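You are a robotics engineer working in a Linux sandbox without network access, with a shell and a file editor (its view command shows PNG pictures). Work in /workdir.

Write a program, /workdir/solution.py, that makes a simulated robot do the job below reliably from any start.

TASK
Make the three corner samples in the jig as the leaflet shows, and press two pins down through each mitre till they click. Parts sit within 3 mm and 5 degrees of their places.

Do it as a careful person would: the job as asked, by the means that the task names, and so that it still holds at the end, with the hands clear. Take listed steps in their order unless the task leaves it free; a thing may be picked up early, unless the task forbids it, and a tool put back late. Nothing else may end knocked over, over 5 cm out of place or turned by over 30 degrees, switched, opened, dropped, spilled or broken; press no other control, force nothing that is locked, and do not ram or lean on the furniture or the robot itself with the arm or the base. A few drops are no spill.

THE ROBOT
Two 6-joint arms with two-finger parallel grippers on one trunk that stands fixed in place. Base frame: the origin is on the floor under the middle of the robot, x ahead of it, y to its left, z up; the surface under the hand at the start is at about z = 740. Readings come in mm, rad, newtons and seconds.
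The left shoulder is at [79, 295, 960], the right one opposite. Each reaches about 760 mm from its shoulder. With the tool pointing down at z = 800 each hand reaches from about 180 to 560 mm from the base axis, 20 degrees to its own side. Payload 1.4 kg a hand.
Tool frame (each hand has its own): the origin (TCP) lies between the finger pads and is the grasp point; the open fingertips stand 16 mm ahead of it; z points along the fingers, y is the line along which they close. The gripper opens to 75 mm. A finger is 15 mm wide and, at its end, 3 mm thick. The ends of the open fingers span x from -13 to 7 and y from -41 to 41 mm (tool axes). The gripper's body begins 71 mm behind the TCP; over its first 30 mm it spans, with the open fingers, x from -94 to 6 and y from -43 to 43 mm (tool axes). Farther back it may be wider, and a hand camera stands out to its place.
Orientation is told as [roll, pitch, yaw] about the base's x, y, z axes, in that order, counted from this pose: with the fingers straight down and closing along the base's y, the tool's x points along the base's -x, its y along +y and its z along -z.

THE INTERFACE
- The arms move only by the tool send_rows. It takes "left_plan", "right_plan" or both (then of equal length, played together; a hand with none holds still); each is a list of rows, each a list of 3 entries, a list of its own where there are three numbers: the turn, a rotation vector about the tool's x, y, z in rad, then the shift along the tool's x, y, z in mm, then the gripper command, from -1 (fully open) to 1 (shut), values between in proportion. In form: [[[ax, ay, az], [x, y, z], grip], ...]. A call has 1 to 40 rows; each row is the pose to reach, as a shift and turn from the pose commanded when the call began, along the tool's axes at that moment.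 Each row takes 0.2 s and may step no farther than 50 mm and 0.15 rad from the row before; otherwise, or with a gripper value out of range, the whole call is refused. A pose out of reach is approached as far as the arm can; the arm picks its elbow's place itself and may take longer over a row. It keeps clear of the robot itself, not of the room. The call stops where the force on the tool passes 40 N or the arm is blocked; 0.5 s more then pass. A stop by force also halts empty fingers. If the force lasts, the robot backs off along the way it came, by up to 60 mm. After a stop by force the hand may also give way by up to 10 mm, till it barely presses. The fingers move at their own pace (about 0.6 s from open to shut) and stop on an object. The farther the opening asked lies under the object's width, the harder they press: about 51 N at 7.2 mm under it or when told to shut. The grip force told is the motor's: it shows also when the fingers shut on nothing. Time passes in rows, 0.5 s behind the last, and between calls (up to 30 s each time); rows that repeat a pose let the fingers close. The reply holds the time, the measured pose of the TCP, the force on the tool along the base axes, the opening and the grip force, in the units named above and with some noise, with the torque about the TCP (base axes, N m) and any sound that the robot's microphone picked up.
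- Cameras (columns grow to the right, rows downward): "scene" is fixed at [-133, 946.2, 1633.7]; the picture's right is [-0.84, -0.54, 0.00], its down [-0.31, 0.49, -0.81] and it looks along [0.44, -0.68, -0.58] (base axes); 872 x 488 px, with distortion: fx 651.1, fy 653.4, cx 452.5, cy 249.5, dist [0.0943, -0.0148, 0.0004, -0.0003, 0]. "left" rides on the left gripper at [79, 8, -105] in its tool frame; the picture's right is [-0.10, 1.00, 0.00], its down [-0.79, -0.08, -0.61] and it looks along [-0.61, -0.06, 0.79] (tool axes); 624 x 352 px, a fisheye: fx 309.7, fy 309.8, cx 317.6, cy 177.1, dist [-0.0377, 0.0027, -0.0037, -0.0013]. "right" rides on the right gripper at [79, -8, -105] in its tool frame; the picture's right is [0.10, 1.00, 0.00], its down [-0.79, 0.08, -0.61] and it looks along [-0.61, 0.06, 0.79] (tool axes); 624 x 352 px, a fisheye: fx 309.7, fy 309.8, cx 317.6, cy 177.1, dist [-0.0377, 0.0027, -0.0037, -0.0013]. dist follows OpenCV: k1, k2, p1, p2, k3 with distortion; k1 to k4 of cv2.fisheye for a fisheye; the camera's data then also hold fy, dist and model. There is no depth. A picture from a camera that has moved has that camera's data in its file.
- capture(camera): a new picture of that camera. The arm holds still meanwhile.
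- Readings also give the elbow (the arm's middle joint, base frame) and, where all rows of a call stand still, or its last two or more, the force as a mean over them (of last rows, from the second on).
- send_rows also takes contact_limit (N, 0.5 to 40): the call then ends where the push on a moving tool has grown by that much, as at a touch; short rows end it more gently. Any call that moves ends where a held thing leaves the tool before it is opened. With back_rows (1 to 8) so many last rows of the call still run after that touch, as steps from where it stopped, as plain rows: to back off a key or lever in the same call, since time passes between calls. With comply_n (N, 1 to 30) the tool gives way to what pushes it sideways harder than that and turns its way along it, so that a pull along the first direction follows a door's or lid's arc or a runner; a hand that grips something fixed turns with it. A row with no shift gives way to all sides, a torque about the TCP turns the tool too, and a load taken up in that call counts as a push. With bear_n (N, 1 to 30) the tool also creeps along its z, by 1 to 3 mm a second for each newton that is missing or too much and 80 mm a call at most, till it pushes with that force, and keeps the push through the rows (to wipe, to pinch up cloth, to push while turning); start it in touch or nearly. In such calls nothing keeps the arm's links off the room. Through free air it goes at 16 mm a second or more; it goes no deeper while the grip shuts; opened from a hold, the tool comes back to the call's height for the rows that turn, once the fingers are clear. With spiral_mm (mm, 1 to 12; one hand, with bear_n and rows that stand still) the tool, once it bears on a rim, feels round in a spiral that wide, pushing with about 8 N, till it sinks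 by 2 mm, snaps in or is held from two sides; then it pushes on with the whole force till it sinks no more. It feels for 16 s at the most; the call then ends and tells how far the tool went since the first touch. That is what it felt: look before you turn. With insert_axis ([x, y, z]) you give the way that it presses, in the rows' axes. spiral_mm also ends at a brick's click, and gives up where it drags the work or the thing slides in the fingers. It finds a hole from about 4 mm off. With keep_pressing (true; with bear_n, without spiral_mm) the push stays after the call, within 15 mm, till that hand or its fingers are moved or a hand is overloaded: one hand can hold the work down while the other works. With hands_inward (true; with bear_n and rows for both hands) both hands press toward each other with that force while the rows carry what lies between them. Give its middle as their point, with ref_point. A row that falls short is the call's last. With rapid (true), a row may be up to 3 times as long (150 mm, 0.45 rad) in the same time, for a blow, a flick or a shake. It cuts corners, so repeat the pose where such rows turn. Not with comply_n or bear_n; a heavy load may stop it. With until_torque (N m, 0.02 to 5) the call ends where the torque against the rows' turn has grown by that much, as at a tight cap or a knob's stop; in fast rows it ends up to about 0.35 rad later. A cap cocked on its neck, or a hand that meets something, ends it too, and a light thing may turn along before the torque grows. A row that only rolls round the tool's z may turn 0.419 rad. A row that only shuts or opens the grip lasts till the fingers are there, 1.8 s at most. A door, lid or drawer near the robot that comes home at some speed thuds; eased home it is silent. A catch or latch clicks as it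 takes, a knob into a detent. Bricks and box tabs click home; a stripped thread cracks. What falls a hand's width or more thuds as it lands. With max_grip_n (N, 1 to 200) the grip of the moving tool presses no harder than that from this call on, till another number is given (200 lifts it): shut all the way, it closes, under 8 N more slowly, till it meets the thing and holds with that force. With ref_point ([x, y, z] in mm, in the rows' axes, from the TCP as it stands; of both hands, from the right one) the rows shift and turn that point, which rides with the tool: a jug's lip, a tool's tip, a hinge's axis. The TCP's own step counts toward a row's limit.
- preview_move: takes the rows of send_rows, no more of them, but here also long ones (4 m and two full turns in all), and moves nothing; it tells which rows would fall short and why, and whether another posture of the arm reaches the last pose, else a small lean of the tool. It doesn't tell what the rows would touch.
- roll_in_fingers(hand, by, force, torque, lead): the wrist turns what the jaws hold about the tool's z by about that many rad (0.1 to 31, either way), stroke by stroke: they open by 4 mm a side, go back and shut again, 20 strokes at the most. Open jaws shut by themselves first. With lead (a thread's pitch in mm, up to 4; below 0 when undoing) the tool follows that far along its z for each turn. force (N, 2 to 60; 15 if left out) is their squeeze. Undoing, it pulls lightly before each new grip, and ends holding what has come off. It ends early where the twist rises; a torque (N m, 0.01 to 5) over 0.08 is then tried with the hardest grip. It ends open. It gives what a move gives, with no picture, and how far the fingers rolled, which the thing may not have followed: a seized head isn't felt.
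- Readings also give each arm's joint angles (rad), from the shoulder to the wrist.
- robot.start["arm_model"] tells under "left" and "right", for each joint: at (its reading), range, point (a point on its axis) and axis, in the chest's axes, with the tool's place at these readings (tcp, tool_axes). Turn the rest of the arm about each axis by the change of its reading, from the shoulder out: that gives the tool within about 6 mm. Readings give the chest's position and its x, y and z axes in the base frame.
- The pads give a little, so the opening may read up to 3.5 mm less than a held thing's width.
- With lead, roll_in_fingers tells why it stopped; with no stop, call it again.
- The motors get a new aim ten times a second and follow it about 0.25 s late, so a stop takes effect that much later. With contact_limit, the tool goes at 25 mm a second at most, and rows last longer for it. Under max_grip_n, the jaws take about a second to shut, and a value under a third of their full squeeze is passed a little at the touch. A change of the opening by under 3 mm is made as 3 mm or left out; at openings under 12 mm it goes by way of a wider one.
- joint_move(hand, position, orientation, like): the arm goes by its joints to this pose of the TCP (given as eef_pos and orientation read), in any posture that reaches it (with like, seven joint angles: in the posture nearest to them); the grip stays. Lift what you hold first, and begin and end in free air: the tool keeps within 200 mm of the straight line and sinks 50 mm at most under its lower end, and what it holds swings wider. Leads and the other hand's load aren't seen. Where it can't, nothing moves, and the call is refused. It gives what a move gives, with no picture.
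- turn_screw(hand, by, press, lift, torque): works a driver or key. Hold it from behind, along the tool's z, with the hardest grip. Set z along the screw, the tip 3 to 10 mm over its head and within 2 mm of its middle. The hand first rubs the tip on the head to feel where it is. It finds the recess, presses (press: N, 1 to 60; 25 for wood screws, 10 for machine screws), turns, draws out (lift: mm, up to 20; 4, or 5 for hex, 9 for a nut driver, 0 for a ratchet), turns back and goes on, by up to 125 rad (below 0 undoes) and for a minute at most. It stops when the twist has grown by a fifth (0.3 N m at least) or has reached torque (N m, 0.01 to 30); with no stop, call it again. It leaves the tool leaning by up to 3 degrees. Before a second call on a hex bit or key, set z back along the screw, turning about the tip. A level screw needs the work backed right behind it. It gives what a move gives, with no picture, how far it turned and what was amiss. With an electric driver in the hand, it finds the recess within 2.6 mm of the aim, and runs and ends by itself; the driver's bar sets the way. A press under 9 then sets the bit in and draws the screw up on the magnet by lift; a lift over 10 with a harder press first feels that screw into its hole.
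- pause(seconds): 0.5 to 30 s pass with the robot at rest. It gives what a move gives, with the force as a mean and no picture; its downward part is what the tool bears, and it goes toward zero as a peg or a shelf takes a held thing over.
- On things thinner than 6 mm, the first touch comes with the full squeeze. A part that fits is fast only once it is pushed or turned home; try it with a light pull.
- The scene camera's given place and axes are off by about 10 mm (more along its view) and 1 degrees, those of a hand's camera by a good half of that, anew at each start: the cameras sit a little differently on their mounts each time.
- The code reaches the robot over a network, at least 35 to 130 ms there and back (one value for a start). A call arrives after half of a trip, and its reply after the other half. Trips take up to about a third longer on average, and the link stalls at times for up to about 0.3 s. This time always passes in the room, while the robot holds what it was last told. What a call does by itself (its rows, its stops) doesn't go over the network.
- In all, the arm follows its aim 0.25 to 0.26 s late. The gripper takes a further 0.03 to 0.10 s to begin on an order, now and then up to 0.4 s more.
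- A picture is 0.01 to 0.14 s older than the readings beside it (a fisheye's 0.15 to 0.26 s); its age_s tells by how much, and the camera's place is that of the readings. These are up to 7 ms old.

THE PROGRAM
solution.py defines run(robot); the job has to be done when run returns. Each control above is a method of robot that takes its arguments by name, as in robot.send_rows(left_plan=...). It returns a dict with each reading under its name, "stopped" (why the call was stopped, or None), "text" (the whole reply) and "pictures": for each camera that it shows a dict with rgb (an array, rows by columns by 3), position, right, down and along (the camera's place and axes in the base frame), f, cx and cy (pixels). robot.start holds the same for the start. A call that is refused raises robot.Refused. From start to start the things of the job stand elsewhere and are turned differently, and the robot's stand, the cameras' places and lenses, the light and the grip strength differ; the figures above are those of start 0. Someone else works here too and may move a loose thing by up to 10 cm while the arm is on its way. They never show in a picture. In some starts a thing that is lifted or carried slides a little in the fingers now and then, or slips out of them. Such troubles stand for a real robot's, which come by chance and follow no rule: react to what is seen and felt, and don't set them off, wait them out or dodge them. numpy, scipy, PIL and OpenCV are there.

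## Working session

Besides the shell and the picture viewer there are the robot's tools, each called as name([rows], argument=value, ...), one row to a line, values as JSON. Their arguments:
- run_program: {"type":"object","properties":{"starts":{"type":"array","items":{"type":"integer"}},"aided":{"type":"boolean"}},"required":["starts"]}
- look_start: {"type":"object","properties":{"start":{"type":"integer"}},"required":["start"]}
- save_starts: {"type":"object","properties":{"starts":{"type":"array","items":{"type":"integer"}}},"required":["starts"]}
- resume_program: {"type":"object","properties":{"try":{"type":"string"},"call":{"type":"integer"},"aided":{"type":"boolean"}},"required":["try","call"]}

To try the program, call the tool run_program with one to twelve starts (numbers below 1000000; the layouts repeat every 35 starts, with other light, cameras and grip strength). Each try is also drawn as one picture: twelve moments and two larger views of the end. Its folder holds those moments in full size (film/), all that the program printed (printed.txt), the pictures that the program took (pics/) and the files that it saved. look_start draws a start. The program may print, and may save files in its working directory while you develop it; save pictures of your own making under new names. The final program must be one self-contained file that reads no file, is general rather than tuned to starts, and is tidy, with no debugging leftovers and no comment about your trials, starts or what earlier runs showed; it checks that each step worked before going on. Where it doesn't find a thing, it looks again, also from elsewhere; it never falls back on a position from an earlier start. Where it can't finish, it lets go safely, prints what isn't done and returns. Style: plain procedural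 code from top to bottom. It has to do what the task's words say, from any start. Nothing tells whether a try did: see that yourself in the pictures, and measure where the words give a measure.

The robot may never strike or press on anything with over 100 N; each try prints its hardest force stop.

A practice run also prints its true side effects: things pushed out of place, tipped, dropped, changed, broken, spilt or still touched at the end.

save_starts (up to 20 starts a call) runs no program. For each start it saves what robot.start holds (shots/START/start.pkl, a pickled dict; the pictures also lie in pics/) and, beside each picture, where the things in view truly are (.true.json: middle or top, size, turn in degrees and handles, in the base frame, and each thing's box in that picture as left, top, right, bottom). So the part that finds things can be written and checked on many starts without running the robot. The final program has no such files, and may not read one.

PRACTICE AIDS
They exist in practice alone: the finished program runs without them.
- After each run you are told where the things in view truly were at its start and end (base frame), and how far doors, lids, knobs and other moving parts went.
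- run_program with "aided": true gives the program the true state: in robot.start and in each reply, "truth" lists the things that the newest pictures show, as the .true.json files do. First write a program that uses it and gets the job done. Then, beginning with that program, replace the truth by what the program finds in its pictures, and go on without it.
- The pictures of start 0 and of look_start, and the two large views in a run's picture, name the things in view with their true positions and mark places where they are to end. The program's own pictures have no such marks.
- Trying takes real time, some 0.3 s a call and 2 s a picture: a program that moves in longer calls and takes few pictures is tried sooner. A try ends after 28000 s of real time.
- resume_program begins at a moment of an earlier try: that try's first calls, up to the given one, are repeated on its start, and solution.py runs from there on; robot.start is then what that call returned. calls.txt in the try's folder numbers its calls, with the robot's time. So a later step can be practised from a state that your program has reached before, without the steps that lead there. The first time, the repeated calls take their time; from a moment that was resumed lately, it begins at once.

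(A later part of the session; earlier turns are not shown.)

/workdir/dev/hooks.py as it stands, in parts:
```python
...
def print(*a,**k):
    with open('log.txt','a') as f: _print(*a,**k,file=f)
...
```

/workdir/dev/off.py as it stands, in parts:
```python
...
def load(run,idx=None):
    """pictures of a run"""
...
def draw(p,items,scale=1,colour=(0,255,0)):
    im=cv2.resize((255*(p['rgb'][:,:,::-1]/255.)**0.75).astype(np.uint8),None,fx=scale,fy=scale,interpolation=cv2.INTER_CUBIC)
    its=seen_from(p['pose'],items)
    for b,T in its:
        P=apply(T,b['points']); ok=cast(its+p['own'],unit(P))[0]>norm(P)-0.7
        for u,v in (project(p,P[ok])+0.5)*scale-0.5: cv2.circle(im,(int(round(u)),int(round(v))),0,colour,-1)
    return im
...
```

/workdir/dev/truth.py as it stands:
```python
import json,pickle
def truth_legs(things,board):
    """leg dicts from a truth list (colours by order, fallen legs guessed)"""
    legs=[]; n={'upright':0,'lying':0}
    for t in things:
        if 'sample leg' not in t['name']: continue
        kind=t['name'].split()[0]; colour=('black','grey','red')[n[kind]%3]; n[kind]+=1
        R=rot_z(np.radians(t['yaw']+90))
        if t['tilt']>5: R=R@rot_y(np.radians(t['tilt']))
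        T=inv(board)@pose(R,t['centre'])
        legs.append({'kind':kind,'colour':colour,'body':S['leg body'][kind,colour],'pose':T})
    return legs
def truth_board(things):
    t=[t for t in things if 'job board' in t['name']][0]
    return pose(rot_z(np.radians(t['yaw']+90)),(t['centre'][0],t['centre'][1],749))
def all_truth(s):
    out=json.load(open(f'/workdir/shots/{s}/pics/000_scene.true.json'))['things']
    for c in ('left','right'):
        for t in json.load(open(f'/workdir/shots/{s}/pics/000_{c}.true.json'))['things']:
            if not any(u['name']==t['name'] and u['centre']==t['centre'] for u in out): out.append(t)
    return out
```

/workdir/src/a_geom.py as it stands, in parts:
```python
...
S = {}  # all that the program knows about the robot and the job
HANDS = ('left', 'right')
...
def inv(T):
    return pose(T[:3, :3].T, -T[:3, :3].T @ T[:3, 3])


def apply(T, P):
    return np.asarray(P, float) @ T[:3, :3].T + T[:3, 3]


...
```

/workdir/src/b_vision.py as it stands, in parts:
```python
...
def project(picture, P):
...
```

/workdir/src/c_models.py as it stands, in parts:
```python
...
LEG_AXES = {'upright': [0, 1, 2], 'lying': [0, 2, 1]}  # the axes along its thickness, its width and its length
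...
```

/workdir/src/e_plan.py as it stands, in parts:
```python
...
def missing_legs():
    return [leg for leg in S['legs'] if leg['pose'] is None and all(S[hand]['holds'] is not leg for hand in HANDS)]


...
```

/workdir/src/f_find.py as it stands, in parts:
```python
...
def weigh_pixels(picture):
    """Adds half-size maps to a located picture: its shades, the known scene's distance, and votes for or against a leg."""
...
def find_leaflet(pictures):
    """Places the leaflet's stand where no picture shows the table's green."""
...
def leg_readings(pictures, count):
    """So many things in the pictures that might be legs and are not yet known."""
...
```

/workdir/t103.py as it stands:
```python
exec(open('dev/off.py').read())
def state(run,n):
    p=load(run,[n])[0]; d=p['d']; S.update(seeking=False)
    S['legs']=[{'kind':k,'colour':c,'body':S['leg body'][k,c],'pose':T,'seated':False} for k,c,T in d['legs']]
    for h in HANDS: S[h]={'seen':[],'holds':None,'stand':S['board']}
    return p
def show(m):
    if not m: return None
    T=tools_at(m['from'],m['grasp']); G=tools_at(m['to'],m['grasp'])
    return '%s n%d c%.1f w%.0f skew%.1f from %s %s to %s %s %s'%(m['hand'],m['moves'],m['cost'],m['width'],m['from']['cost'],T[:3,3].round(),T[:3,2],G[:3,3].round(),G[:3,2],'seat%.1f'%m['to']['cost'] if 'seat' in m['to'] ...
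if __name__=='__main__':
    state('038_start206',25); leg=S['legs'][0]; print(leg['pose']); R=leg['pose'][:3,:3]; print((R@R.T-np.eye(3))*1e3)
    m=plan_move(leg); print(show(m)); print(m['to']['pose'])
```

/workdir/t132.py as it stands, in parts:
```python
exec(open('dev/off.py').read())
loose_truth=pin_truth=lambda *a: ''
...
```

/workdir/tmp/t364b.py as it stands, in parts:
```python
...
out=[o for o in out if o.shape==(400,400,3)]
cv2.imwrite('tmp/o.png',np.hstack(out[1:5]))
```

```bash
cd /workdir && cat src/f_find.py; python - <<'EOF'
import pickle,glob
for f in sorted(glob.glob('/workdir/runs/049_start421/c0[0-3]*.pkl')):
    d=pickle.load(open(f,'rb'))
    for t in d['truth'] or []:
        if ('upright' in t['name'] and t['centre'][0]>650) or 'leaflet' in t['name']: print(f[-7:-4],d['hand'],t)
EOF
```

```text
# ---------------------------------------------------------------- choosing views

TABLE_SPOTS = grid(np.arange(-200, 241, 40), np.arange(-460, 501, 40), [10])
JIG_BOX = np.array([[JIG_X - 18, -185, 0], [JIG_X + 18, 185, CHANNEL_RIM]])


def viewpoints(hand):
    """Postures high over the table from which the hand may look: joint angles, and the camera's poses."""
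    turns = [tool_pose((0, 0, 0), *turn) for turn in grid(np.arange(-1.5, 1.6, 0.5), [-0.7, -0.35, 0, 0.35])]
    places = grid(np.arange(-330, 101, 60), np.arange(-40, 501, 90) * SIDE[hand], [170, 240, 310])
    tools = (np.array([shift(place) for place in places])[:, None] @ turns).reshape(-1, 4, 4)
    q, cameras = inverse(hand, S['board'] @ tools), tools @ S[hand]['mount']
    ahead = np.minimum((S['board'] @ tools)[:, 0, 3], (S['board'] @ cameras)[:, 0, 3])
    keep = (joint_margins(q).min(1) > 0.2) & (posture_cost(q) < 0.8) & (ahead > 190)
    return q[keep], cameras[keep]


def sight(hand, cameras, spots, near):
    """How well each camera pose shows each spot, from 0 to 1, and the ways from the spots to the cameras."""
    arm = S[hand]
    ways = cameras[:, None, :3, 3] - spots + 1e-6
    uv = project(arm['lens'], -ways @ cameras[:, :3, :3])
    walls = (JIG_BOX[:, None, None] - spots) / ways
    hidden = np.maximum(walls.min(0).max(2), 0) < walls.max(0).min(2)
    return sample(arm['open view'], uv / 4) * ~hidden * np.minimum(near / norm(ways), 1) ** 2, unit(ways)


def open_view(hand):
    """A small map of the picture: 1 where the open hand leaves the view free, fading to 0 at the borders."""
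    arm = S[hand]
    uv = grid(np.arange(0, 352, 4.0), np.arange(0, 624, 4.0))[:, ::-1]
    own = cast(seen_from(arm['mount'], hand_items(EYE, 75)), pixel_rays(arm['lens'], uv))[1] >= 0
    free = (in_frame(arm['lens'], uv) & ~own).reshape(88, 156).astype(np.uint8)
    free[-1] = 0
    return np.minimum(cv2.distanceTransform(free, cv2.DIST_L2, 3) / 7, 1)


def look_for(spots, near, pictures, views=None):
    """Takes the picture that adds most to what the pictures so far show of the spots, from high up or from given views."""
    choices = []
    for hand, (q, cameras) in (views or {hand: viewpoints(hand) for hand in HANDS}).items():
        gain, ways = sight(hand, cameras, spots, near)
        gain /= np.sqrt(gain.mean(0) + 0.02)
        for picture in pictures:
            had, way = sight(picture['hand'], picture['pose'][None], spots, near)
            gain *= (1 - 0.55 * had) * (1 - np.minimum(2.5 * had, 0.9) * np.exp(-(norm(ways - way) / 0.4) ** 2))
        marks = sight(hand, cameras, grid([-100, 0], np.arange(-300, 301, 100), [10]), 330)[0].sum(1)
        gain = gain.sum(1) * np.minimum(0.3 + marks / 4, 1) / (1 + 0.05 * norm(q - S[hand]['q']))
        choices.append((gain.max(), hand, q[gain.argmax()]))
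    _, hand, q = max(choices)
    park(OTHER[hand])
    rise(hand)
    S[hand]['opening'] = 75.0
    travel(hand, q)
    pictures.append(look(hand))


# ---------------------------------------------------------------- finding the legs

# A shade is a pixel's lightness, redness and blueness, as logarithms counted from the board's blue: middle and spread.
SHADES = {'blue': ((-0.1, 0, 0), (0.35, 0.04, 0.035)), 'green': ((-0.25, -0.03, -0.27), (0.35, 0.05, 0.045)),
          'wood': ((-0.3, 0.41, -0.49), (0.7, 0.07, 0.08)), 'paper': ((0.4, 0.2, -0.24), (0.2, 0.07, 0.08)),
          'dark': ((-1.3, 0.17, -0.14), (0.4, 0.12, 0.08)), 'grey': ((-0.4, 0.15, -0.15), (0.4, 0.06, 0.06)),
          'red': ((-1.0, 0.6, -0.08), (0.5, 0.2, 0.1)), 'mirrored blue': ((-0.6, 0.08, -0.045), (0.3, 0.035, 0.03)),
          'glint': ((0.2, 0.12, -0.11), (0.25, 0.05, 0.04))}
VOXEL = 5.0
VOLUME_LOW, VOLUME_SHAPE = np.array([-220.0, -480.0, -12.0]), (99, 209, 24)
LEG_SPOTS = np.array([(v, w, a) for v in (-6.5, 0, 6.5) for w in (-10, -3, 5, 12.5) for a in np.arange(-47, 50, 8.5)
                      if a < w + 33 and (w > -9 or v == 0)])  # inside an upright leg
LIKE_UPRIGHT = {'upright': EYE, 'lying': pose(rot_z(np.pi) @ rot_x(np.pi / 2))}  # gives either kind the same outline
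RESTS = [(np.eye(3), 50), (rot_x(np.pi / 2), 15), (rot_x(-np.pi / 2), 15), (rot_y(np.pi / 2), 9), (rot_y(-np.pi / 2), 9)]


def likeness(shades, name):
    middle, spread = SHADES[name]
    return (1 + (((shades - middle) / spread) ** 2).sum(-1) / 6) ** -4


def weigh_pixels(picture):
    """Adds half-size maps to a located picture: its shades, the known scene's distance, and votes for or against a leg."""
    uv = grid(np.arange(0, 352, 2.0), np.arange(0, 624, 2.0))[:, ::-1]
    rays = pixel_rays(picture, uv)
    distance, _, material, _ = cast(seen_from(picture['pose'], world_items()) + picture['own'], rays)
    distance = np.where(in_frame(picture, uv), np.minimum(distance, 2000), 0).reshape(176, 312).astype(np.float32)
    blue, green, wood, hand, unknown = [material.reshape(176, 312) == MATERIAL[name] for name in ('blue', 'green', 'wood', 'hand', 'unknown')]
    logs = np.log(picture['soft'][::2, ::2] + 8)
    if blue.sum() > 500:
        S[picture['hand']]['blue'] = np.median(logs[blue], 0)
    shades = ((logs - S[picture['hand']]['blue']) @ [[1 / 3, 1, 0], [1 / 3, -1, -1], [1 / 3, 0, 1]]).astype(np.float32)
    x, y, _ = apply(picture['pose'], rays * distance.reshape(-1, 1)).T.reshape(3, 176, 312)
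    paper = likeness(shades, 'paper') * (unknown | green & ((x > 200) | (y > 430)))
    table = likeness(shades, 'blue') + likeness(shades, 'green') + paper
    leg = np.max([likeness(shades, name) for name in ('dark', 'grey', 'red', 'mirrored blue', 'glint')], 0)
    around = gaussian_filter(1.0 * (distance > 0) * ~hand * (table + 0.03 > leg), 12) / (gaussian_filter(1.0 * (distance > 0) * ~hand, 12) + 1e-3)
    stray = np.select([blue | wood, green | unknown], [0.0, np.clip(1.4 - 2 * around, 0.1, 1)], 1.0)
    scene = table + cv2.dilate(wood * 1.0, np.ones((3, 3))) * likeness(shades, 'wood')
    scene += cv2.dilate(stray, np.ones((3, 3))) * leg
    picture.update(shades=shades, votes=((leg - scene) / (leg + scene + 0.02)).astype(np.float32),
                   depth=cv2.erode(distance, np.ones((3, 3))))


def find_leaflet(pictures):
    """Places the leaflet's stand where no picture shows the table's green."""
    cells, green = grid(np.arange(150, 330, 2.0), np.arange(-400, 400, 2.0), [-9]), []
    for picture in pictures:
        P = apply(inv(picture['pose']), cells)
        uv = project(picture, P)
        shown = in_frame(picture, uv) & (sample(picture['depth'], uv / 2) > 0.93 * norm(P)) & (norm(P) < 600)
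        green.append(shown * (2.0 * (likeness(sample(picture['shades'], uv / 2), 'green') > 0.15) - 1) * (300 / norm(P)) ** 2)
    green = np.tanh(2 * np.sum(green, 0)).reshape(90, 400).astype(np.float32)
    spots = grid(np.arange(-15, 40, 3.0), np.arange(-237, 238, 6.0))
    due = np.where((spots[:, 0] > -1) & (np.abs(spots[:, 1]) < 210), -1, 1) * np.where(np.abs(spots[:, 0]) < 16, 1, 0.4)
    best = np.array([225.0, 0.0, 0.0])
    for reach in ((48, 140, 0.28), (8, 20, 0.05)):
        tries = best + grid(*[np.linspace(-r, r, 15) for r in reach])
        best = tries[np.argmax([sample(green, ((spots @ rot_z(-yaw)[:2, :2] + (x - 150, y + 400)) / 2)[:, ::-1]) @ due for x, y, yaw in tries])]
    S['leaflet'] = pose(rot_z(best[2]), (best[0], best[1], 0))


def leg_volume(pictures):
    """For each voxel over the table: up to 1 where all views show a leg, below 0 where any shows the bare scene."""
    centres = VOLUME_LOW + VOXEL * grid(*map(np.arange, VOLUME_SHAPE))
    votes, voters = np.zeros(len(centres)), np.full(len(centres), 0.8)
    for picture in pictures:
        P = apply(inv(picture['pose']), centres)
        uv = project(picture, P)
        vote, depth = sample(np.dstack([picture['votes'], picture['depth']]), uv / 2).T
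        vote *= in_frame(picture, uv) * (norm(P) < depth + 8) * np.minimum(350 / norm(P), 1) ** 2
        votes, voters = votes + np.where(vote < 0, 2 * vote, vote), voters + np.abs(vote)
    volume = np.maximum(votes / voters, -0.4)
    volume[depths(S['leaflet body']['planes'], apply(inv(S['leaflet']), centres))[:, 0] < 0] = -0.3
    for body in (S['board body'], S['jig body']):
        for low, high in zip(body['low'], body['high']):
            volume[((centres > low + 1) & (centres < high - 1)).all(1)] = -0.6
    return volume.reshape(VOLUME_SHAPE), centres


def on_board(p):
    return (np.abs(p[..., :2]) < (164.5, 429.6)).all(-1)


def best_fill(volume, R, p, height=None):
    """Breeds poses of the leg's shape till it fills the voted voxels best. With a height, it rests on the board or the table."""
    random = np.random.default_rng(0)
    for spread in np.geomspace(1, 0.1, 10):
        if height:
            p = np.c_[p[:, :2], height - 9.0 * ~on_board(p)]
        spots = (LEG_SPOTS @ R.transpose(0, 2, 1) + p[:, None] - VOLUME_LOW) / VOXEL
        full = map_coordinates(volume, np.moveaxis(spots, -1, 0), order=1, cval=-0.4).mean(1)
        best, parents = pose(R[full.argmax()], p[full.argmax()]), np.resize(np.argsort(-full)[:15], 240)
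        steps = random.normal(size=(240, 6)) * [5, 5, 8, 0.12, 0.12, 0.5] * spread * (np.arange(240) >= 15)[:, None]
        steps = steps.reshape(-1, 2, 3) @ R[parents].transpose(0, 2, 1)
        R, p = Rotation.from_rotvec(steps[:, 1] * (UP if height else 1)).as_matrix() @ R[parents], p[parents] + steps[:, 0]
    return {'pose': best, 'full': full.max() - 0.08 * (not height), 'rests': bool(height)}


def leg_shapes(volume, seed):
    """The ways in which a leg's shape may fill the voted voxels round a seed: resting on any side, or leaning."""
    yaws, alongs = grid(np.arange(0, np.pi, 0.1), np.arange(-36, 37, 12)).T
    turns, shapes = Rotation.from_rotvec(np.outer(yaws, UP)).as_matrix(), []
    for R, height in RESTS:
        shapes.append(best_fill(volume, turns @ R, seed + alongs[:, None] * (turns @ R)[..., 2], height))
        T = shapes[-1]['pose']
        shapes.append(best_fill(volume, (rot_z(np.pi) @ T[:3, :3])[None], T[None, :3, 3], height))
    R = Rotation.random(2240, random_state=0).as_matrix()
    free = best_fill(volume, R, seed + np.tile(alongs, 10)[:, None] * R[..., 2])
    if max(shape['full'] for shape in shapes) < free['full'] + 0.1 * ~on_board(seed):
        shapes += [dict(free, pose=free['pose'] @ np.diag(flip)) for flip in grid(*[(1, -1)] * 3, [1]) if flip.prod() > 0]
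    shapes.sort(key=lambda shape: -shape['full'])
    shapes = [shape for shape in shapes[:10] if shape['full'] > shapes[0]['full'] - 0.2]
    standing = [shape for shape in shapes if shape['rests'] and shape['pose'][2, 2] > 0.5][:1]
    return shapes + [dict(shape, pose=shape['pose'] @ pose(rot_z(k * np.pi / 4))) for shape in standing for k in (1, 2, 3, 5, 6, 7)]


def covered(body, T, picture):
    """The votes, shades and materials of the pixels where a body at T would show, their areas and how they face up."""
    T = inv(picture['pose']) @ T
    outline = project(picture, apply(T, body['frame'])) / 2
    low, high = np.clip([outline.min(0), outline.max(0) + 1], 0, (312, 176)).astype(int)
    u, v = grid(*map(np.arange, low, high)).T
    distance, _, material, normal = cast([(body, T)], pixel_rays(picture, 2 * np.c_[u, v]))
    shown = distance < picture['depth'][v, u] + 8
    return {'votes': picture['votes'][v, u][shown], 'shades': picture['shades'][v, u][shown], 'material': material[shown],
            'area': (np.minimum(distance[shown], 330) * 2 / picture['f']) ** 2, 'facing': normal[shown] @ picture['pose'][2, :3]}


def colour_misfits(parts):
    """How far the covered pixels are from each colour of leg."""
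    sides = np.vstack([np.c_[part['shades'], part['facing']][(part['material'] != MATERIAL['cut']) & (part['votes'] > -0.3)]
                       for part in parts] + [[-0.9, 0.2, 0, 0]])
    light, red = np.median(sides[:, 0] - 0.55 * np.maximum(sides[:, 3], 0)), np.percentile(sides[:, 1], (50, 65, 80)).mean()
    return {'red': np.hypot(max(light + 1.1 - 3 * max(red - 0.32, 0), 0) / 0.3, max(0.32 - red, 0) / 0.06),
            'grey': np.hypot(max(-0.7 - light, 0) / 0.25, max(red - 0.19, 0) / 0.06),
            'black': np.hypot(max(light + 1.2, 0) / 0.25, max(red - 0.2, 0) / 0.06)}


def at_rest(T, near=2.5):
    """The pose with its small tilt taken out and set on the board or the table, if it is near to that."""
    k = np.abs(T[2, :3]).argmax()
    flat = pose(rot_vec(np.cross(T[:3, k] * np.sign(T[2, k]), UP)) @ T[:3, :3], T[:3, 3])
    flat[2, 3] = min((50, 15, 9), key=lambda height: abs(height - 9 * ~on_board(T[:3, 3]) - T[2, 3])) - 9 * ~on_board(T[:3, 3])
    return flat if abs(T[2, k]) > 0.997 and -near < flat[2, 3] - T[2, 3] < 6 else T


def sunk(outline):
    """How deep a leg with this outline would lie in the board or its fittings."""
    return max(-depths(S['board body']['planes'], apply(outline, S['leg body']['upright', 'grey']['frame'][::3])).min(), 0)


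def laid_down(outline):
    """A level outline set on the board or the table, and moved aside as far as the fittings ask."""
    lowest = apply(outline, S['leg body']['upright', 'grey']['frame'])[:, 2].min() + 9 * ~on_board(outline[:3, 3])
    aside = np.cross(outline[:3, 2], UP)
    return min([shift(way * aside - lowest * UP) @ outline for way in (0, -3, 3, -6, 6, -9, 9)], key=lambda T: max(sunk(T), 1.5))


def judge_leg(kind, colour, outline, rests, pictures, reaches):
    """Fits a leg with about this outline to the pictures' edges, and rates the fit."""
    leg = {'body': S['leg body'][kind, colour]}
    spread = (5, 5, 0.3, 0.01, 0.01, 0.2) if rests and on_board(outline[:3, 3]) else (5, 5, 4, 0.12, 0.12, 0.2)
    fit = fit_leg(leg, outline @ LIKE_UPRIGHT[kind], pictures, spread, reaches)
    fit['score'] *= fit['due'] / (fit['due'] + 10)
    parts = [covered(leg['body'], fit['pose'], picture) for picture in pictures]
    cover = np.mean([part['votes'] @ part['area'] for part in parts]) / 2000
    outline = fit['pose'] @ inv(LIKE_UPRIGHT[kind])
    return dict(fit, kind=kind, rests=rests, outline=outline, parts=parts, cover=cover,
                worth=fit['score'] + 0.5 * cover + 0.1 * (fit['pose'][2, 2] > 0.9) - 0.04 * max(sunk(outline) - 2.5, 0))


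def unlike(fit, other):
    return norm(offset(fit['outline'], other['outline']) / np.repeat([6, 0.3], 3)) > 1


def read_leg(shapes, pictures):
    """The best fit of either kind among the shapes, its lead over other outlines, and the misfit of each colour."""
    parts = [covered(S['leg body']['upright', 'grey'], shapes[0]['pose'], picture) for picture in pictures]
    shown = np.array([np.sqrt(len(part['area']) * part['area'].sum()) for part in parts])
    best = [k for k in np.argsort(-shown)[:5] if shown[k] >= 0.25 * shown.max()]
    pictures, misfits = [pictures[k] for k in best], colour_misfits([parts[k] for k in best])
    colour, fits, outlines = min(misfits, key=misfits.get), [], []
    for shape in shapes:
        kinds = [kind for kind in LEG_AXES if (shape['pose'] @ LIKE_UPRIGHT[kind])[2, 2] > 0.9] or LEG_AXES
< truncated lines 245-253 >
...d': fits[0]['worth'] - max([fit['worth'] for fit in fits if unlike(fit, fits[0])], default=0),
            'misfits': colour_misfits(fits[0]['parts']), 'views': len(pictures), **{fit['kind']: fit for fit in fits[::-1]}}


def reread_leg(reading, pictures):
    """Tries harder on a doubtful reading: the leg may lean on something, rolled any way about its length."""
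    random, T = np.random.default_rng(0), reading['best']['outline']
    outlines = [T @ pose(rot_z(roll) @ rot_x(flip), along * UP)
                for roll, flip, along in grid(np.arange(12) * np.pi / 6, (0, np.pi), (-10, 0, 10))]
    if abs(T[2, 2]) < 0.15:
        outlines = [laid_down(outline) for outline in outlines]
    for _ in range(3):
        other = read_leg([{'pose': outline, 'rests': False} for outline in [reading['best']['outline']] + outlines], pictures)
        if other['best']['worth'] < reading['best']['worth'] + 0.03:
            break
        reading = other
        outlines = [other['best']['outline'] @ twist(x) for x in random.normal(size=(12, 6)) * [2, 2, 5, 0.05, 0.05, 0.2]]
    return reading


def leg_readings(pictures, count):
    """So many things in the pictures that might be legs and are not yet known."""
    for picture in pictures:
        weigh_pixels(picture)
    (volume, centres), readings = leg_volume(pictures), []
    for _ in range(count):
        seed = centres[(gaussian_filter(volume, 1.3) - 0.7 * gaussian_filter(volume, 4)).argmax()]
        shapes = leg_shapes(volume, seed)
        if shapes[0]['full'] > 0:
            readings.append(read_leg(shapes, pictures))
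        T = readings[-1]['best']['outline'] if shapes[0]['full'] > 0 else shapes[0]['pose']
        volume.ravel()[(np.abs((centres - T[:3, 3]) @ T[:3, :3]) < [15, 20, 56]).all(1) | (norm(centres - seed) < 18)] = -0.4
    readings.sort(key=lambda reading: -reading['best']['worth'])
    return [reread_leg(reading, pictures) if k < count - 2 and reading['best']['score'] < 0.33 and reading['best']['cover'] > 0.1
            else reading for k, reading in enumerate(readings)]


def name_legs(readings, strictness):
    """Gives the missing legs the poses of those readings that leave no doubt, the clearest first. Gives the other readings."""
    while missing_legs():
        known = np.array([leg['pose'][:3, 3] for leg in S['legs'] if leg['pose'] is not None]).reshape(-1, 3)
        readings = [reading for reading in readings if (norm(known - reading['best']['pose'][:3, 3]) > 17).all()]
        clearest = 0.06 * strictness, None, None
        for reading in readings:
            worths = [reading[leg['kind']]['worth'] - 0.08 * reading['misfits'][leg['colour']] for leg in missing_legs()]
            leg, (second, first) = missing_legs()[np.argmax(worths)], np.sort(worths + [0])[-2:]
            fit = reading[leg['kind']]
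            sharp = fit['score'] + 0.12 * (1 - strictness) * min(fit['cover'], 0.8) > 0.28
            clear = sharp and fit['cover'] > 0.06 and fit['worth'] + 0.08 * fit['rests'] > 0.5 + 0.12 * strictness
            coloured = reading['misfits'][leg['colour']] < 3 - 1.7 * strictness
            shaped = reading['best']['worth'] - fit['worth'] < 0.2 - 0.15 * strictness and reading['lead'] >= 0.06 * strictness
            if clear and coloured and shaped and reading['views'] > 1 and first - second > clearest[0]:
                clearest = first - second, leg, fit
        if clearest[1] is None:
            break
        clearest[1]['pose'] = at_rest(clearest[2]['pose'])
    return readings


def find_legs(pictures):
    """Finds the missing legs in these pictures and in as many more as that takes."""
    for strictness in (1, 1, 0.7, 0.5, 0.2, 0, 0):
        doubtful = name_legs(leg_readings(pictures, len(missing_legs()) + 3), strictness)
        note(' found', strictness, DEV['n'], 'missing', [(leg['kind'], leg['colour']) for leg in missing_legs()])
        if not missing_legs():
            break
        for reading in doubtful[:len(missing_legs())]:
            for _ in range(2 if reading['best']['score'] > 0.2 else 1):
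                look_for(apply(reading['best']['outline'], LEG_SPOTS[::20]), 200, pictures)
        if strictness < 1 or len(doubtful) < len(missing_legs()):
            for _ in range(2):
                look_for(TABLE_SPOTS, 350, pictures)
    S['seeking'] = False


def survey():
    """Looks over the whole table with both hands and finds the six legs."""
    pictures = []
    for hand in HANDS:
        jump(hand, parked(hand))
    for hand in HANDS:
        for _ in range(6):
            look_for(TABLE_SPOTS[TABLE_SPOTS[:, 1] * SIDE[hand] > -70], 350, pictures, {hand: viewpoints(hand)})
            weigh_pixels(pictures[-1])
    find_leaflet(pictures)
    find_legs(pictures)


def find_again(leg):
    """Looks for a missing leg, first round the place where it was last seen."""
    pictures, spots, S['seeking'] = [], TABLE_SPOTS, True
    if leg['last seen'] is not None:
        spots = spots[np.argsort(norm((spots - leg['last seen'])[:, :2]))[:45]]
    for _ in range(4):
        look_for(spots, 280, pictures)
    find_legs(pictures)
003 left {'name': 'upright sample leg', 'centre': [682.0, 76.0, 784.0], 'size': [30.0, 18.0, 100.0], 'yaw': 89.0, 'tilt': 41, 'foot_top_z': [740.0, 827.0]}
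003 left {'name': 'leaflet', 'centre': [806.0, -105.0, 873.0], 'size': [420.0, 193.0, 265.0], 'yaw': -80.0, 'tilt': 0, 'foot_top_z': [740.0, 1005.0]}
004 left {'name': 'upright sample leg', 'centre': [682.0, 76.0, 784.0], 'size': [30.0, 18.0, 100.0], 'yaw': 89.0, 'tilt': 41, 'foot_top_z': [740.0, 827.0]}
005 left {'name': 'upright sample leg', 'centre': [682.0, 76.0, 784.0], 'size': [30.0, 18.0, 100.0], 'yaw': 89.0, 'tilt': 41, 'foot_top_z': [740.0, 827.0]}
006 left {'name': 'upright sample leg', 'centre': [682.0, 76.0, 784.0], 'size': [30.0, 18.0, 100.0], 'yaw': 89.0, 'tilt': 41, 'foot_top_z': [740.0, 827.0]}
006 left {'name': 'leaflet', 'centre': [806.0, -105.0, 873.0], 'size': [420.0, 193.0, 265.0], 'yaw': -80.0, 'tilt': 0, 'foot_top_z': [740.0, 1005.0]}
007 left {'name': 'upright sample leg', 'centre': [682.0, 76.0, 784.0], 'size': [30.0, 18.0, 100.0], 'yaw': 89.0, 'tilt': 41, 'foot_top_z': [740.0, 827.0]}
007 left {'name': 'leaflet', 'centre': [806.0, -105.0, 873.0], 'size': [420.0, 193.0, 265.0], 'yaw': -80.0, 'tilt': 0, 'foot_top_z': [740.0, 1005.0]}
008 left {'name': 'upright sample leg', 'centre': [682.0, 76.0, 784.0], 'size': [30.0, 18.0, 100.0], 'yaw': 89.0, 'tilt': 41, 'foot_top_z': [740.0, 827.0]}
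008 left {'name': 'leaflet', 'centre': [806.0, -105.0, 873.0], 'size': [420.0, 193.0, 265.0], 'yaw': -80.0, 'tilt': 0, 'foot_top_z': [740.0, 1005.0]}
009 right {'name': 'upright sample leg', 'centre': [682.0, 76.0, 784.0], 'size': [30.0, 18.0, 100.0], 'yaw': 89.0, 'tilt': 41, 'foot_top_z': [740.0, 827.0]}
010 right {'name': 'upright sample leg', 'centre': [682.0, 76.0, 784.0], 'size': [30.0, 18.0, 100.0], 'yaw': 89.0, 'tilt': 41, 'foot_top_z': [740.0, 827.0]}
011 right {'name': 'upright sample leg', 'centre': [682.0, 76.0, 784.0], 'size': [30.0, 18.0, 100.0], 'yaw': 89.0, 'tilt': 41, 'foot_top_z': [740.0, 827.0]}
012 right {'name': 'upright sample leg', 'centre': [682.0, 76.0, 784.0], 'size': [30.0, 18.0, 100.0], 'yaw': 89.0, 'tilt': 41, 'foot_top_z': [740.0, 827.0]}
012 right {'name': 'leaflet', 'centre': [806.0, -105.0, 873.0], 'size': [420.0, 193.0, 265.0], 'yaw': -80.0, 'tilt': 0, 'foot_top_z': [740.0, 1005.0]}
013 right {'name': 'upright sample leg', 'centre': [682.0, 76.0, 784.0], 'size': [30.0, 18.0, 100.0], 'yaw': 89.0, 'tilt': 41, 'foot_top_z': [740.0, 827.0]}
013 right {'name': 'leaflet', 'centre': [806.0, -105.0, 873.0], 'size': [420.0, 193.0, 265.0], 'yaw': -80.0, 'tilt': 0, 'foot_top_z': [740.0, 1005.0]}
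014 right {'name': 'upright sample leg', 'centre': [682.0, 76.0, 784.0], 'size': [30.0, 18.0, 100.0], 'yaw': 89.0, 'tilt': 41, 'foot_top_z': [740.0, 827.0]}
015 right {'name': 'upright sample leg', 'centre': [682.0, 76.0, 784.0], 'size': [30.0, 18.0, 100.0], 'yaw': 89.0, 'tilt': 41, 'foot_top_z': [740.0, 827.0]}
016 right {'name': 'upright sample leg', 'centre': [682.0, 76.0, 784.0], 'size': [30.0, 18.0, 100.0], 'yaw': 89.0, 'tilt': 41, 'foot_top_z': [740.0, 827.0]}
016 right {'name': 'leaflet', 'centre': [806.0, -105.0, 873.0], 'size': [420.0, 193.0, 265.0], 'yaw': -80.0, 'tilt': 0, 'foot_top_z': [740.0, 1005.0]}
017 right {'name': 'upright sample leg', 'centre': [682.0, 76.0, 784.0], 'size': [30.0, 18.0, 100.0], 'yaw': 89.0, 'tilt': 41, 'foot_top_z': [740.0, 827.0]}
017 right {'name': 'leaflet', 'centre': [806.0, -105.0, 873.0], 'size': [420.0, 193.0, 265.0], 'yaw': -80.0, 'tilt': 0, 'foot_top_z': [740.0, 1005.0]}
018 left {'name': 'upright sample leg', 'centre': [682.0, 76.0, 784.0], 'size': [30.0, 18.0, 100.0], 'yaw': 89.0, 'tilt': 41, 'foot_top_z': [740.0, 827.0]}
018 left {'name': 'leaflet', 'centre': [806.0, -105.0, 873.0], 'size': [420.0, 193.0, 265.0], 'yaw': -80.0, 'tilt': 0, 'foot_top_z': [740.0, 1005.0]}
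019 left {'name': 'upright sample leg', 'centre': [682.0, 76.0, 784.0], 'size': [30.0, 18.0, 100.0], 'yaw': 89.0, 'tilt': 41, 'foot_top_z': [740.0, 827.0]}
019 left {'name': 'leaflet', 'centre': [806.0, -105.0, 873.0], 'size': [420.0, 193.0, 265.0], 'yaw': -80.0, 'tilt': 0, 'foot_top_z': [740.0, 1005.0]}
020 left {'name': 'upright sample leg', 'centre': [682.0, 76.0, 784.0], 'size': [30.0, 18.0, 100.0], 'yaw': 89.0, 'tilt': 41, 'foot_top_z': [740.0, 827.0]}
021 left {'name': 'upright sample leg', 'centre': [682.0, 76.0, 784.0], 'size': [30.0, 18.0, 100.0], 'yaw': 89.0, 'tilt': 41, 'foot_top_z': [740.0, 827.0]}
021 left {'name': 'leaflet', 'centre': [806.0, -105.0, 873.0], 'size': [420.0, 193.0, 265.0], 'yaw': -80.0, 'tilt': 0, 'foot_top_z': [740.0, 1005.0]}
022 left {'name': 'upright sample leg', 'centre': [682.0, 76.0, 784.0], 'size': [30.0, 18.0, 100.0], 'yaw': 89.0, 'tilt': 41, 'foot_top_z': [740.0, 827.0]}
022 left {'name': 'leaflet', 'centre': [806.0, -105.0, 873.0], 'size': [420.0, 193.0, 265.0], 'yaw': -80.0, 'tilt': 0, 'foot_top_z': [740.0, 1005.0]}
023 left {'name': 'upright sample leg', 'centre': [682.0, 76.0, 784.0], 'size': [30.0, 18.0, 100.0], 'yaw': 89.0, 'tilt': 41, 'foot_top_z': [740.0, 827.0]}
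024 left {'name': 'upright sample leg', 'centre': [682.0, 76.0, 784.0], 'size': [30.0, 18.0, 100.0], 'yaw': 89.0, 'tilt': 41, 'foot_top_z': [740.0, 827.0]}
024 left {'name': 'leaflet', 'centre': [806.0, -105.0, 873.0], 'size': [420.0, 193.0, 265.0], 'yaw': -80.0, 'tilt': 0, 'foot_top_z': [740.0, 1005.0]}
025 left {'name': 'upright sample leg', 'centre': [682.0, 76.0, 784.0], 'size': [30.0, 18.0, 100.0], 'yaw': 89.0, 'tilt': 41, 'foot_top_z': [740.0, 827.0]}
025 left {'name': 'leaflet', 'centre': [806.0, -105.0, 873.0], 'size': [420.0, 193.0, 265.0], 'yaw': -80.0, 'tilt': 0, 'foot_top_z': [740.0, 1005.0]}
026 left {'name': 'upright sample leg', 'centre': [682.0, 76.0, 784.0], 'size': [30.0, 18.0, 100.0], 'yaw': 89.0, 'tilt': 41, 'foot_top_z': [740.0, 827.0]}
027 left {'name': 'upright sample leg', 'centre': [682.0, 76.0, 784.0], 'size': [30.0, 18.0, 100.0], 'yaw': 89.0, 'tilt': 41, 'foot_top_z': [740.0, 827.0]}
027 left {'name': 'leaflet', 'centre': [806.0, -105.0, 873.0], 'size': [420.0, 193.0, 265.0], 'yaw': -80.0, 'tilt': 0, 'foot_top_z': [740.0, 1005.0]}
028 left {'name': 'upright sample leg', 'centre': [682.0, 76.0, 784.0], 'size': [30.0, 18.0, 100.0], 'yaw': 89.0, 'tilt': 41, 'foot_top_z': [740.0, 827.0]}
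028 left {'name': 'leaflet', 'centre': [806.0, -105.0, 873.0], 'size': [420.0, 193.0, 265.0], 'yaw': -80.0, 'tilt': 0, 'foot_top_z': [740.0, 1005.0]}
029 right {'name': 'upright sample leg', 'centre': [682.0, 76.0, 784.0], 'size': [30.0, 18.0, 100.0], 'yaw': 89.0, 'tilt': 41, 'foot_top_z': [740.0, 827.0]}
029 right {'name': 'leaflet', 'centre': [806.0, -105.0, 873.0], 'size': [420.0, 193.0, 265.0], 'yaw': -80.0, 'tilt': 0, 'foot_top_z': [740.0, 1005.0]}
030 left {'name': 'upright sample leg', 'centre': [682.0, 76.0, 784.0], 'size': [30.0, 18.0, 100.0], 'yaw': 89.0, 'tilt': 41, 'foot_top_z': [740.0, 827.0]}
030 left {'name': 'leaflet', 'centre': [806.0, -105.0, 873.0], 'size': [420.0, 193.0, 265.0], 'yaw': -80.0, 'tilt': 0, 'foot_top_z': [740.0, 1005.0]}
031 left {'name': 'upright sample leg', 'centre': [682.0, 76.0, 784.0], 'size': [30.0, 18.0, 100.0], 'yaw': 89.0, 'tilt': 41, 'foot_top_z': [740.0, 827.0]}
031 left {'name': 'leaflet', 'centre': [806.0, -105.0, 873.0], 'size': [420.0, 193.0, 265.0], 'yaw': -80.0, 'tilt': 0, 'foot_top_z': [740.0, 1005.0]}
032 right {'name': 'upright sample leg', 'centre': [682.0, 76.0, 784.0], 'size': [30.0, 18.0, 100.0], 'yaw': 89.0, 'tilt': 41, 'foot_top_z': [740.0, 827.0]}
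032 right {'name': 'leaflet', 'centre': [806.0, -105.0, 873.0], 'size': [420.0, 193.0, 265.0], 'yaw': -80.0, 'tilt': 0, 'foot_top_z': [740.0, 1005.0]}
033 right {'name': 'upright sample leg', 'centre': [682.0, 76.0, 784.0], 'size': [30.0, 18.0, 100.0], 'yaw': 89.0, 'tilt': 41, 'foot_top_z': [740.0, 827.0]}
033 right {'name': 'leaflet', 'centre': [806.0, -105.0, 873.0], 'size': [420.0, 193.0, 265.0], 'yaw': -80.0, 'tilt': 0, 'foot_top_z': [740.0, 1005.0]}
034 right {'name': 'upright sample leg', 'centre': [682.0, 76.0, 784.0], 'size': [30.0, 18.0, 100.0], 'yaw': 89.0, 'tilt': 41, 'foot_top_z': [740.0, 827.0]}
034 right {'name': 'leaflet', 'centre': [806.0, -105.0, 873.0], 'size': [420.0, 193.0, 265.0], 'yaw': -80.0, 'tilt': 0, 'foot_top_z': [740.0, 1005.0]}
035 right {'name': 'upright sample leg', 'centre': [682.0, 76.0, 784.0], 'size': [30.0, 18.0, 100.0], 'yaw': 89.0, 'tilt': 41, 'foot_top_z': [740.0, 827.0]}
035 right {'name': 'leaflet', 'centre': [806.0, -105.0, 873.0], 'size': [420.0, 193.0, 265.0], 'yaw': -80.0, 'tilt': 0, 'foot_top_z': [740.0, 1005.0]}
036 right {'name': 'upright sample leg', 'centre': [682.0, 76.0, 784.0], 'size': [30.0, 18.0, 100.0], 'yaw': 89.0, 'tilt': 41, 'foot_top_z': [740.0, 827.0]}
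036 right {'name': 'leaflet', 'centre': [806.0, -105.0, 873.0], 'size': [420.0, 193.0, 265.0], 'yaw': -80.0, 'tilt': 0, 'foot_top_z': [740.0, 1005.0]}
037 right {'name': 'upright sample leg', 'centre': [682.0, 76.0, 784.0], 'size': [30.0, 18.0, 100.0], 'yaw': 89.0, 'tilt': 41, 'foot_top_z': [740.0, 827.0]}
037 right {'name': 'leaflet', 'centre': [806.0, -105.0, 873.0], 'size': [420.0, 193.0, 265.0], 'yaw': -80.0, 'tilt': 0, 'foot_top_z': [740.0, 1005.0]}
038 right {'name': 'upright sample leg', 'centre': [682.0, 76.0, 784.0], 'size': [30.0, 18.0, 100.0], 'yaw': 89.0, 'tilt': 41, 'foot_top_z': [740.0, 827.0]}
038 right {'name': 'leaflet', 'centre': [806.0, -105.0, 873.0], 'size': [420.0, 193.0, 265.0], 'yaw': -80.0, 'tilt': 0, 'foot_top_z': [740.0, 1005.0]}
039 right {'name': 'upright sample leg', 'centre': [682.0, 76.0, 784.0], 'size': [30.0, 18.0, 100.0], 'yaw': 89.0, 'tilt': 41, 'foot_top_z': [740.0, 827.0]}
039 right {'name': 'leaflet', 'centre': [806.0, -105.0, 873.0], 'size': [420.0, 193.0, 265.0], 'yaw': -80.0, 'tilt': 0, 'foot_top_z': [740.0, 1005.0]}
```

View /workdir/runs/049_start421/film/00_0s.png

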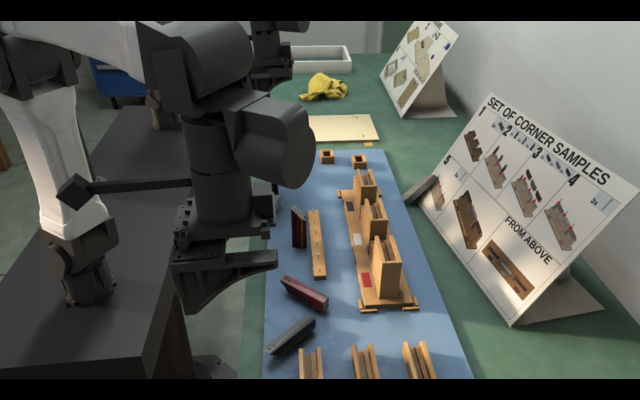

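```bash
cd /workdir && sed -n 243,256p src/f_find.py; cat t129.py | head -40; ls runs | awk -F'start' '{ if ($2%35==1) print $0 }'; grep -n "leaflet body" src/c_models.py
```

```text
    for shape in shapes:
        kinds = [kind for kind in LEG_AXES if (shape['pose'] @ LIKE_UPRIGHT[kind])[2, 2] > 0.9] or LEG_AXES
        lifts = (0, 8) if shape['rests'] and not on_board(shape['pose'][:3, 3]) else (0,)
        fits += [judge_leg(kind, colour, shift(lift * UP) @ shape['pose'], shape['rests'], pictures, (10, 5))
                 for kind in kinds for lift in lifts]
    for fit in sorted(fits, key=lambda fit: -fit['worth']):
        if all(unlike(fit, other) for other in outlines):
            outlines.append(fit)
    fits = [judge_leg(kind, colour, fit['outline'], fit['rests'], pictures, (5, 3)) for fit in outlines[:3] for kind in LEG_AXES]
    fits.sort(key=lambda fit: -fit['worth'])
    return {'best': fits[0], 'lead': fits[0]['worth'] - max([fit['worth'] for fit in fits if unlike(fit, fits[0])], default=0),
            'misfits': colour_misfits(fits[0]['parts']), 'views': len(pictures), **{fit['kind']: fit for fit in fits[::-1]}}


exec(open('t109.py').read().split("if __name__=='__main__':\n  ims")[0])
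CASES+=[('046_start364',range(73,77),(-55,-377,12.5)),('046_start364',range(73,81),(-55,-377,12.5))]
for i in map(int,sys.argv[1:]):
    pics,true=case(i); n=len(missing_legs()); t=time.time(); rs=leg_readings(pics,n+3)
    r=min(rs,key=lambda r: norm(r['best']['pose'][:3,3]-true)) if true else rs[0]; b=r['best']
    print(i,true,b['kind'],b['pose'][:3,3].round(),b['pose'][2,:3],'r%d s%.2f c%.2f w%.2f lead %.2f'%(b['rests'],b['score'],b['cover'],b['worth'],r['lead']),'%.0fs'%(time.time()-t),flush=True)
002_start1
021_start71
022_start106
033_start176
038_start211
040_start246
043_start351
044_start351
045_start351
049_start421
98:    S['leaflet body'] = make_body([(prism(1, -212, 212, [(-2, -9), (190, -9), (190, 256), (126, 256)]), 'hand')], 12)
```

```bash
cd /workdir && cat > t133.py <<'EOF'
exec(open('dev/off.py').read())
run=sys.argv[1]; n=int(sys.argv[2])
pics=load(run,range(3,n+1)); last=pics[-1]['d']
for h in HANDS: S[h]={'holds':None}
for p in pics: weigh_pixels(p)
find_leaflet(pics[:12]); print('leaflet',S['leaflet'][:3,3],np.degrees(np.arctan2(S['leaflet'][1,0],S['leaflet'][0,0])))
for l,(k,c,T) in zip(S['legs'],last['legs']): l['pose']=T; print(k,c,None if T is None else T[:3,3])
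t=time.time(); rs=leg_readings(pics,len(missing_legs())+3); print(time.time()-t)
for r in rs:
    b=r['best']; print(b['kind'],b['pose'][:3,3],b['outline'][:3,2],'score %.2f cover %.2f worth %.2f lead %.2f views %d'%(b['score'],b['cover'],b['worth'],r['lead'],r['views']),b['rests'],{k:round(v,1) for k,v in r['misfits'].items()},{k:round(r[k]['worth'],2) for k in LEG_AXES})
pickle.dump([{k:v for k,v in r['best'].items() if k in('pose','kind','outline')} for r in rs],open('tmp/rs.pkl','wb'))
ims=[]
for p in pics[12:]:
    c=project(p,apply(inv(p['pose']),np.array([[202,158,35.]])))[0]
    if not(40<c[0]<584 and 30<c[1]<320): continue
    im=draw(p,[(S['leg body'][rs[0]['best']['kind'],'grey'],rs[0]['best']['pose'])],3)
    im=cv2.copyMakeBorder(im,200,200,200,200,0); u,v=(c*3).astype(int)+200
    im=im[v-160:v+160,u-160:u+160].copy(); cv2.putText(im,str(p['n']),(5,20),0,0.6,(255,255,255),2); ims.append(im)
ims=ims[:12]; ims+=[ims[0]*0]*(-len(ims)%4)
cv2.imwrite('tmp/o.png',np.vstack([np.hstack(ims[k:k+4]) for k in range(0,len(ims),4)]))
EOF
python t133.py 049_start421 28
```

```text
leaflet [233.   -42.86   0.  ] 9.576580290043758
upright red [-94.55  -3.21  50.  ]
upright grey None
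upright black [-151.37  194.38   50.  ]
lying red [ -93.55 -162.27   15.  ]
lying grey [-157.75  107.02   15.  ]
lying black [-119.9  -263.04   15.  ]
32.98588848114014
upright [248.1    6.88  75.49] [0.11 0.96 0.25] score 0.15 cover 0.39 worth 0.34 lead 0.02 views 5 False {'red': np.float64(0.0), 'grey': np.float64(4.0), 'black': np.float64(3.8)} {'upright': np.float64(0.34), 'lying': np.float64(0.32)}
lying [183.4  152.21  11.19] [ 0.88 -0.46  0.12] score 0.07 cover 0.15 worth 0.19 lead 0.06 views 5 True {'red': np.float64(2.4), 'grey': np.float64(0.5), 'black': np.float64(2.6)} {'upright': np.float64(0.13), 'lying': np.float64(0.19)}
upright [229.19 -11.62  83.02] [0.02 0.98 0.2 ] score 0.09 cover 0.14 worth 0.16 lead 0.01 views 5 False {'red': np.float64(0.0), 'grey': np.float64(4.2), 'black': np.float64(3.9)} {'upright': np.float64(0.16), 'lying': np.float64(0.14)}
upright [ -15.79 -138.34    9.06] [ 0.02 -1.   -0.01] score 0.10 cover 0.05 worth 0.12 lead 0.03 views 5 True {'red': np.float64(5.1), 'grey': np.float64(0.0), 'black': np.float64(3.9)} {'upright': np.float64(0.12), 'lying': np.float64(0.12)}
```

```bash
cd /workdir && for r in 033_start176 038_start211 040_start246 043_start351 044_start351 045_start351; do echo $r; grep -n "found\|upright grey" runs/$r/log.txt | head -8 | cut -c1-200; done; head -30 t109.py
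```

```text
033_start176
1: found 1 14 missing [('upright', 'red'), ('upright', 'grey')]
2: found 1 17 missing [('upright', 'grey')]
3: found 0.7 19 missing [('upright', 'grey')]
4: found 0.5 23 missing [('upright', 'grey')]
5: found 0.2 26 missing [('upright', 'grey')]
6: found 0 30 missing [('upright', 'grey')]
7: found 0 34 missing [('upright', 'grey')]
19: found 1 48 missing []
038_start211
1: found 1 14 missing [('upright', 'grey')]
2: found 1 15 missing [('upright', 'grey')]
3: found 0.7 17 missing []
17:upright grey t 202 left n3 c17.0 w30 skew3.8 from [202. 161.  52.] [ 0.76 -0.3  -0.58] to [-36. 229.  22.] [-0.06 -0.11 -0.99] rest
31:upright grey t 278 right n2 c9.9 w30 skew0.0 from [-39. 224.  20.] [ 0.33  0.55 -0.77] to [-115.   51.   67.] [-0.38  0.66 -0.64] rest
39:upright grey t 320 right n1 c4.5 w18 skew0.0 from [-120.   62.   69.] [ 0.56  0.32 -0.77] to [ 60.  38. 100.] [ 0.    0.64 -0.77] seat0.0
040_start246
1: found 1 14 missing [('upright', 'grey')]
2: found 1 15 missing [('upright', 'grey')]
3: found 0.7 17 missing [('upright', 'grey')]
4: found 0.5 21 missing [('upright', 'grey')]
5: found 0.2 25 missing [('upright', 'grey')]
6: found 0 29 missing [('upright', 'grey')]
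7: found 0 33 missing [('upright', 'grey')]
20: found 1 48 missing [('upright', 'grey')]
043_start351
044_start351
1: found 1 14 missing [('upright', 'grey')]
2: found 1 16 missing [('upright', 'grey')]
3: found 0.7 18 missing []
18:upright grey t 229 left n3 c17.1 w30 skew4.1 from [190. 162.  44.] [ 0.71 -0.33 -0.62] to [-29. 241.  25.] [-0.03 -0.05 -1.  ] rest
22: found 1 32 missing [('upright', 'grey')]
23: found 1 34 missing [('upright', 'grey')]
24: found 0.7 35 missing [('upright', 'grey')]
25: found 0.5 39 missing [('upright', 'grey')]
045_start351
1: found 1 14 missing [('upright', 'grey')]
2: found 1 16 missing [('upright', 'grey')]
3: found 0.7 18 missing [('upright', 'grey')]
4: found 0.5 22 missing []
exec(open('t103.py').read().split("if __name__")[0])
CASES=[('040_start255',range(43,47),None),('040_start255',range(98,102),(-184,-111,5)),('040_start259',range(69,73),(-52,-377,13)),('040_start246',range(3,16),(202,158,35)),('040_start257',range(39,43),(53,35,99)),('040_start259',range(52,56),(-68,-198,9)),('040_start246',range(59,63),(196,93,0))]
def case(i):
    run,idx,true=CASES[i]; L=pickle.load(open(f'runs/{run}/S.pkl','rb'))['leaflet']; pics=load(run,idx); state(run,idx[-1]); S['leaflet']=L
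    if idx[0]==3:
        for l in S['legs']: l['pose']=None
    return pics,true
if __name__=='__main__':
  ims=[]
  for i in map(int,sys.argv[1:]):
    pics,true=case(i); n=len(missing_legs()); print(CASES[i],[(l['kind'],l['colour']) for l in missing_legs()] if n<6 else '')
    t=time.time(); rs=leg_readings(pics,n+3)
    for r in rs[:n+2]:
        b=r['best']
        if n<6 or norm(b['pose'][:3,3]-true)<60: print('  ',b['kind'],b['pose'][:3,3].round(),b['pose'][2,:3],'r%d s%.2f c%.2f w%.2f lead %.2f'%(b['rests'],b['score'],b['cover'],b['worth'],r['lead']),{k[0]:round(float(v),1) for k,v in r['misfits'].items()},r['views'],'other kind %.2f'%min(r[k]['worth'] for k in LEG_AXES))
    print('   %.0fs'%(time.time()-t))
    b=min(rs,key=lambda r: norm(r['best']['pose'][:3,3]-true))['best'] if true else rs[0]['best']; row=[]
    for p in sorted(pics,key=lambda p: norm(p['pose'][:3,3]-b['pose'][:3,3])+1e3*(not in_frame(p,project(p,apply(inv(p['pose']),b['pose'][:3,3])))))[:4]:
        u,v=np.clip(project(p,apply(inv(p['pose']),b['pose'][:3,3])),0,(623,351)).astype(int)*2
        row.append(cv2.copyMakeBorder(draw(p,[(S['leg body'][b['kind'],'red'],b['pose'])],2),110,110,150,150,0)[v:v+220,u:u+300][::-1,::-1])
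    ims.append(np.hstack(row))
  cv2.imwrite('tmp/o.png',np.vstack(ims))grep: runs/043_start351/log.txt: No such file or directory
```

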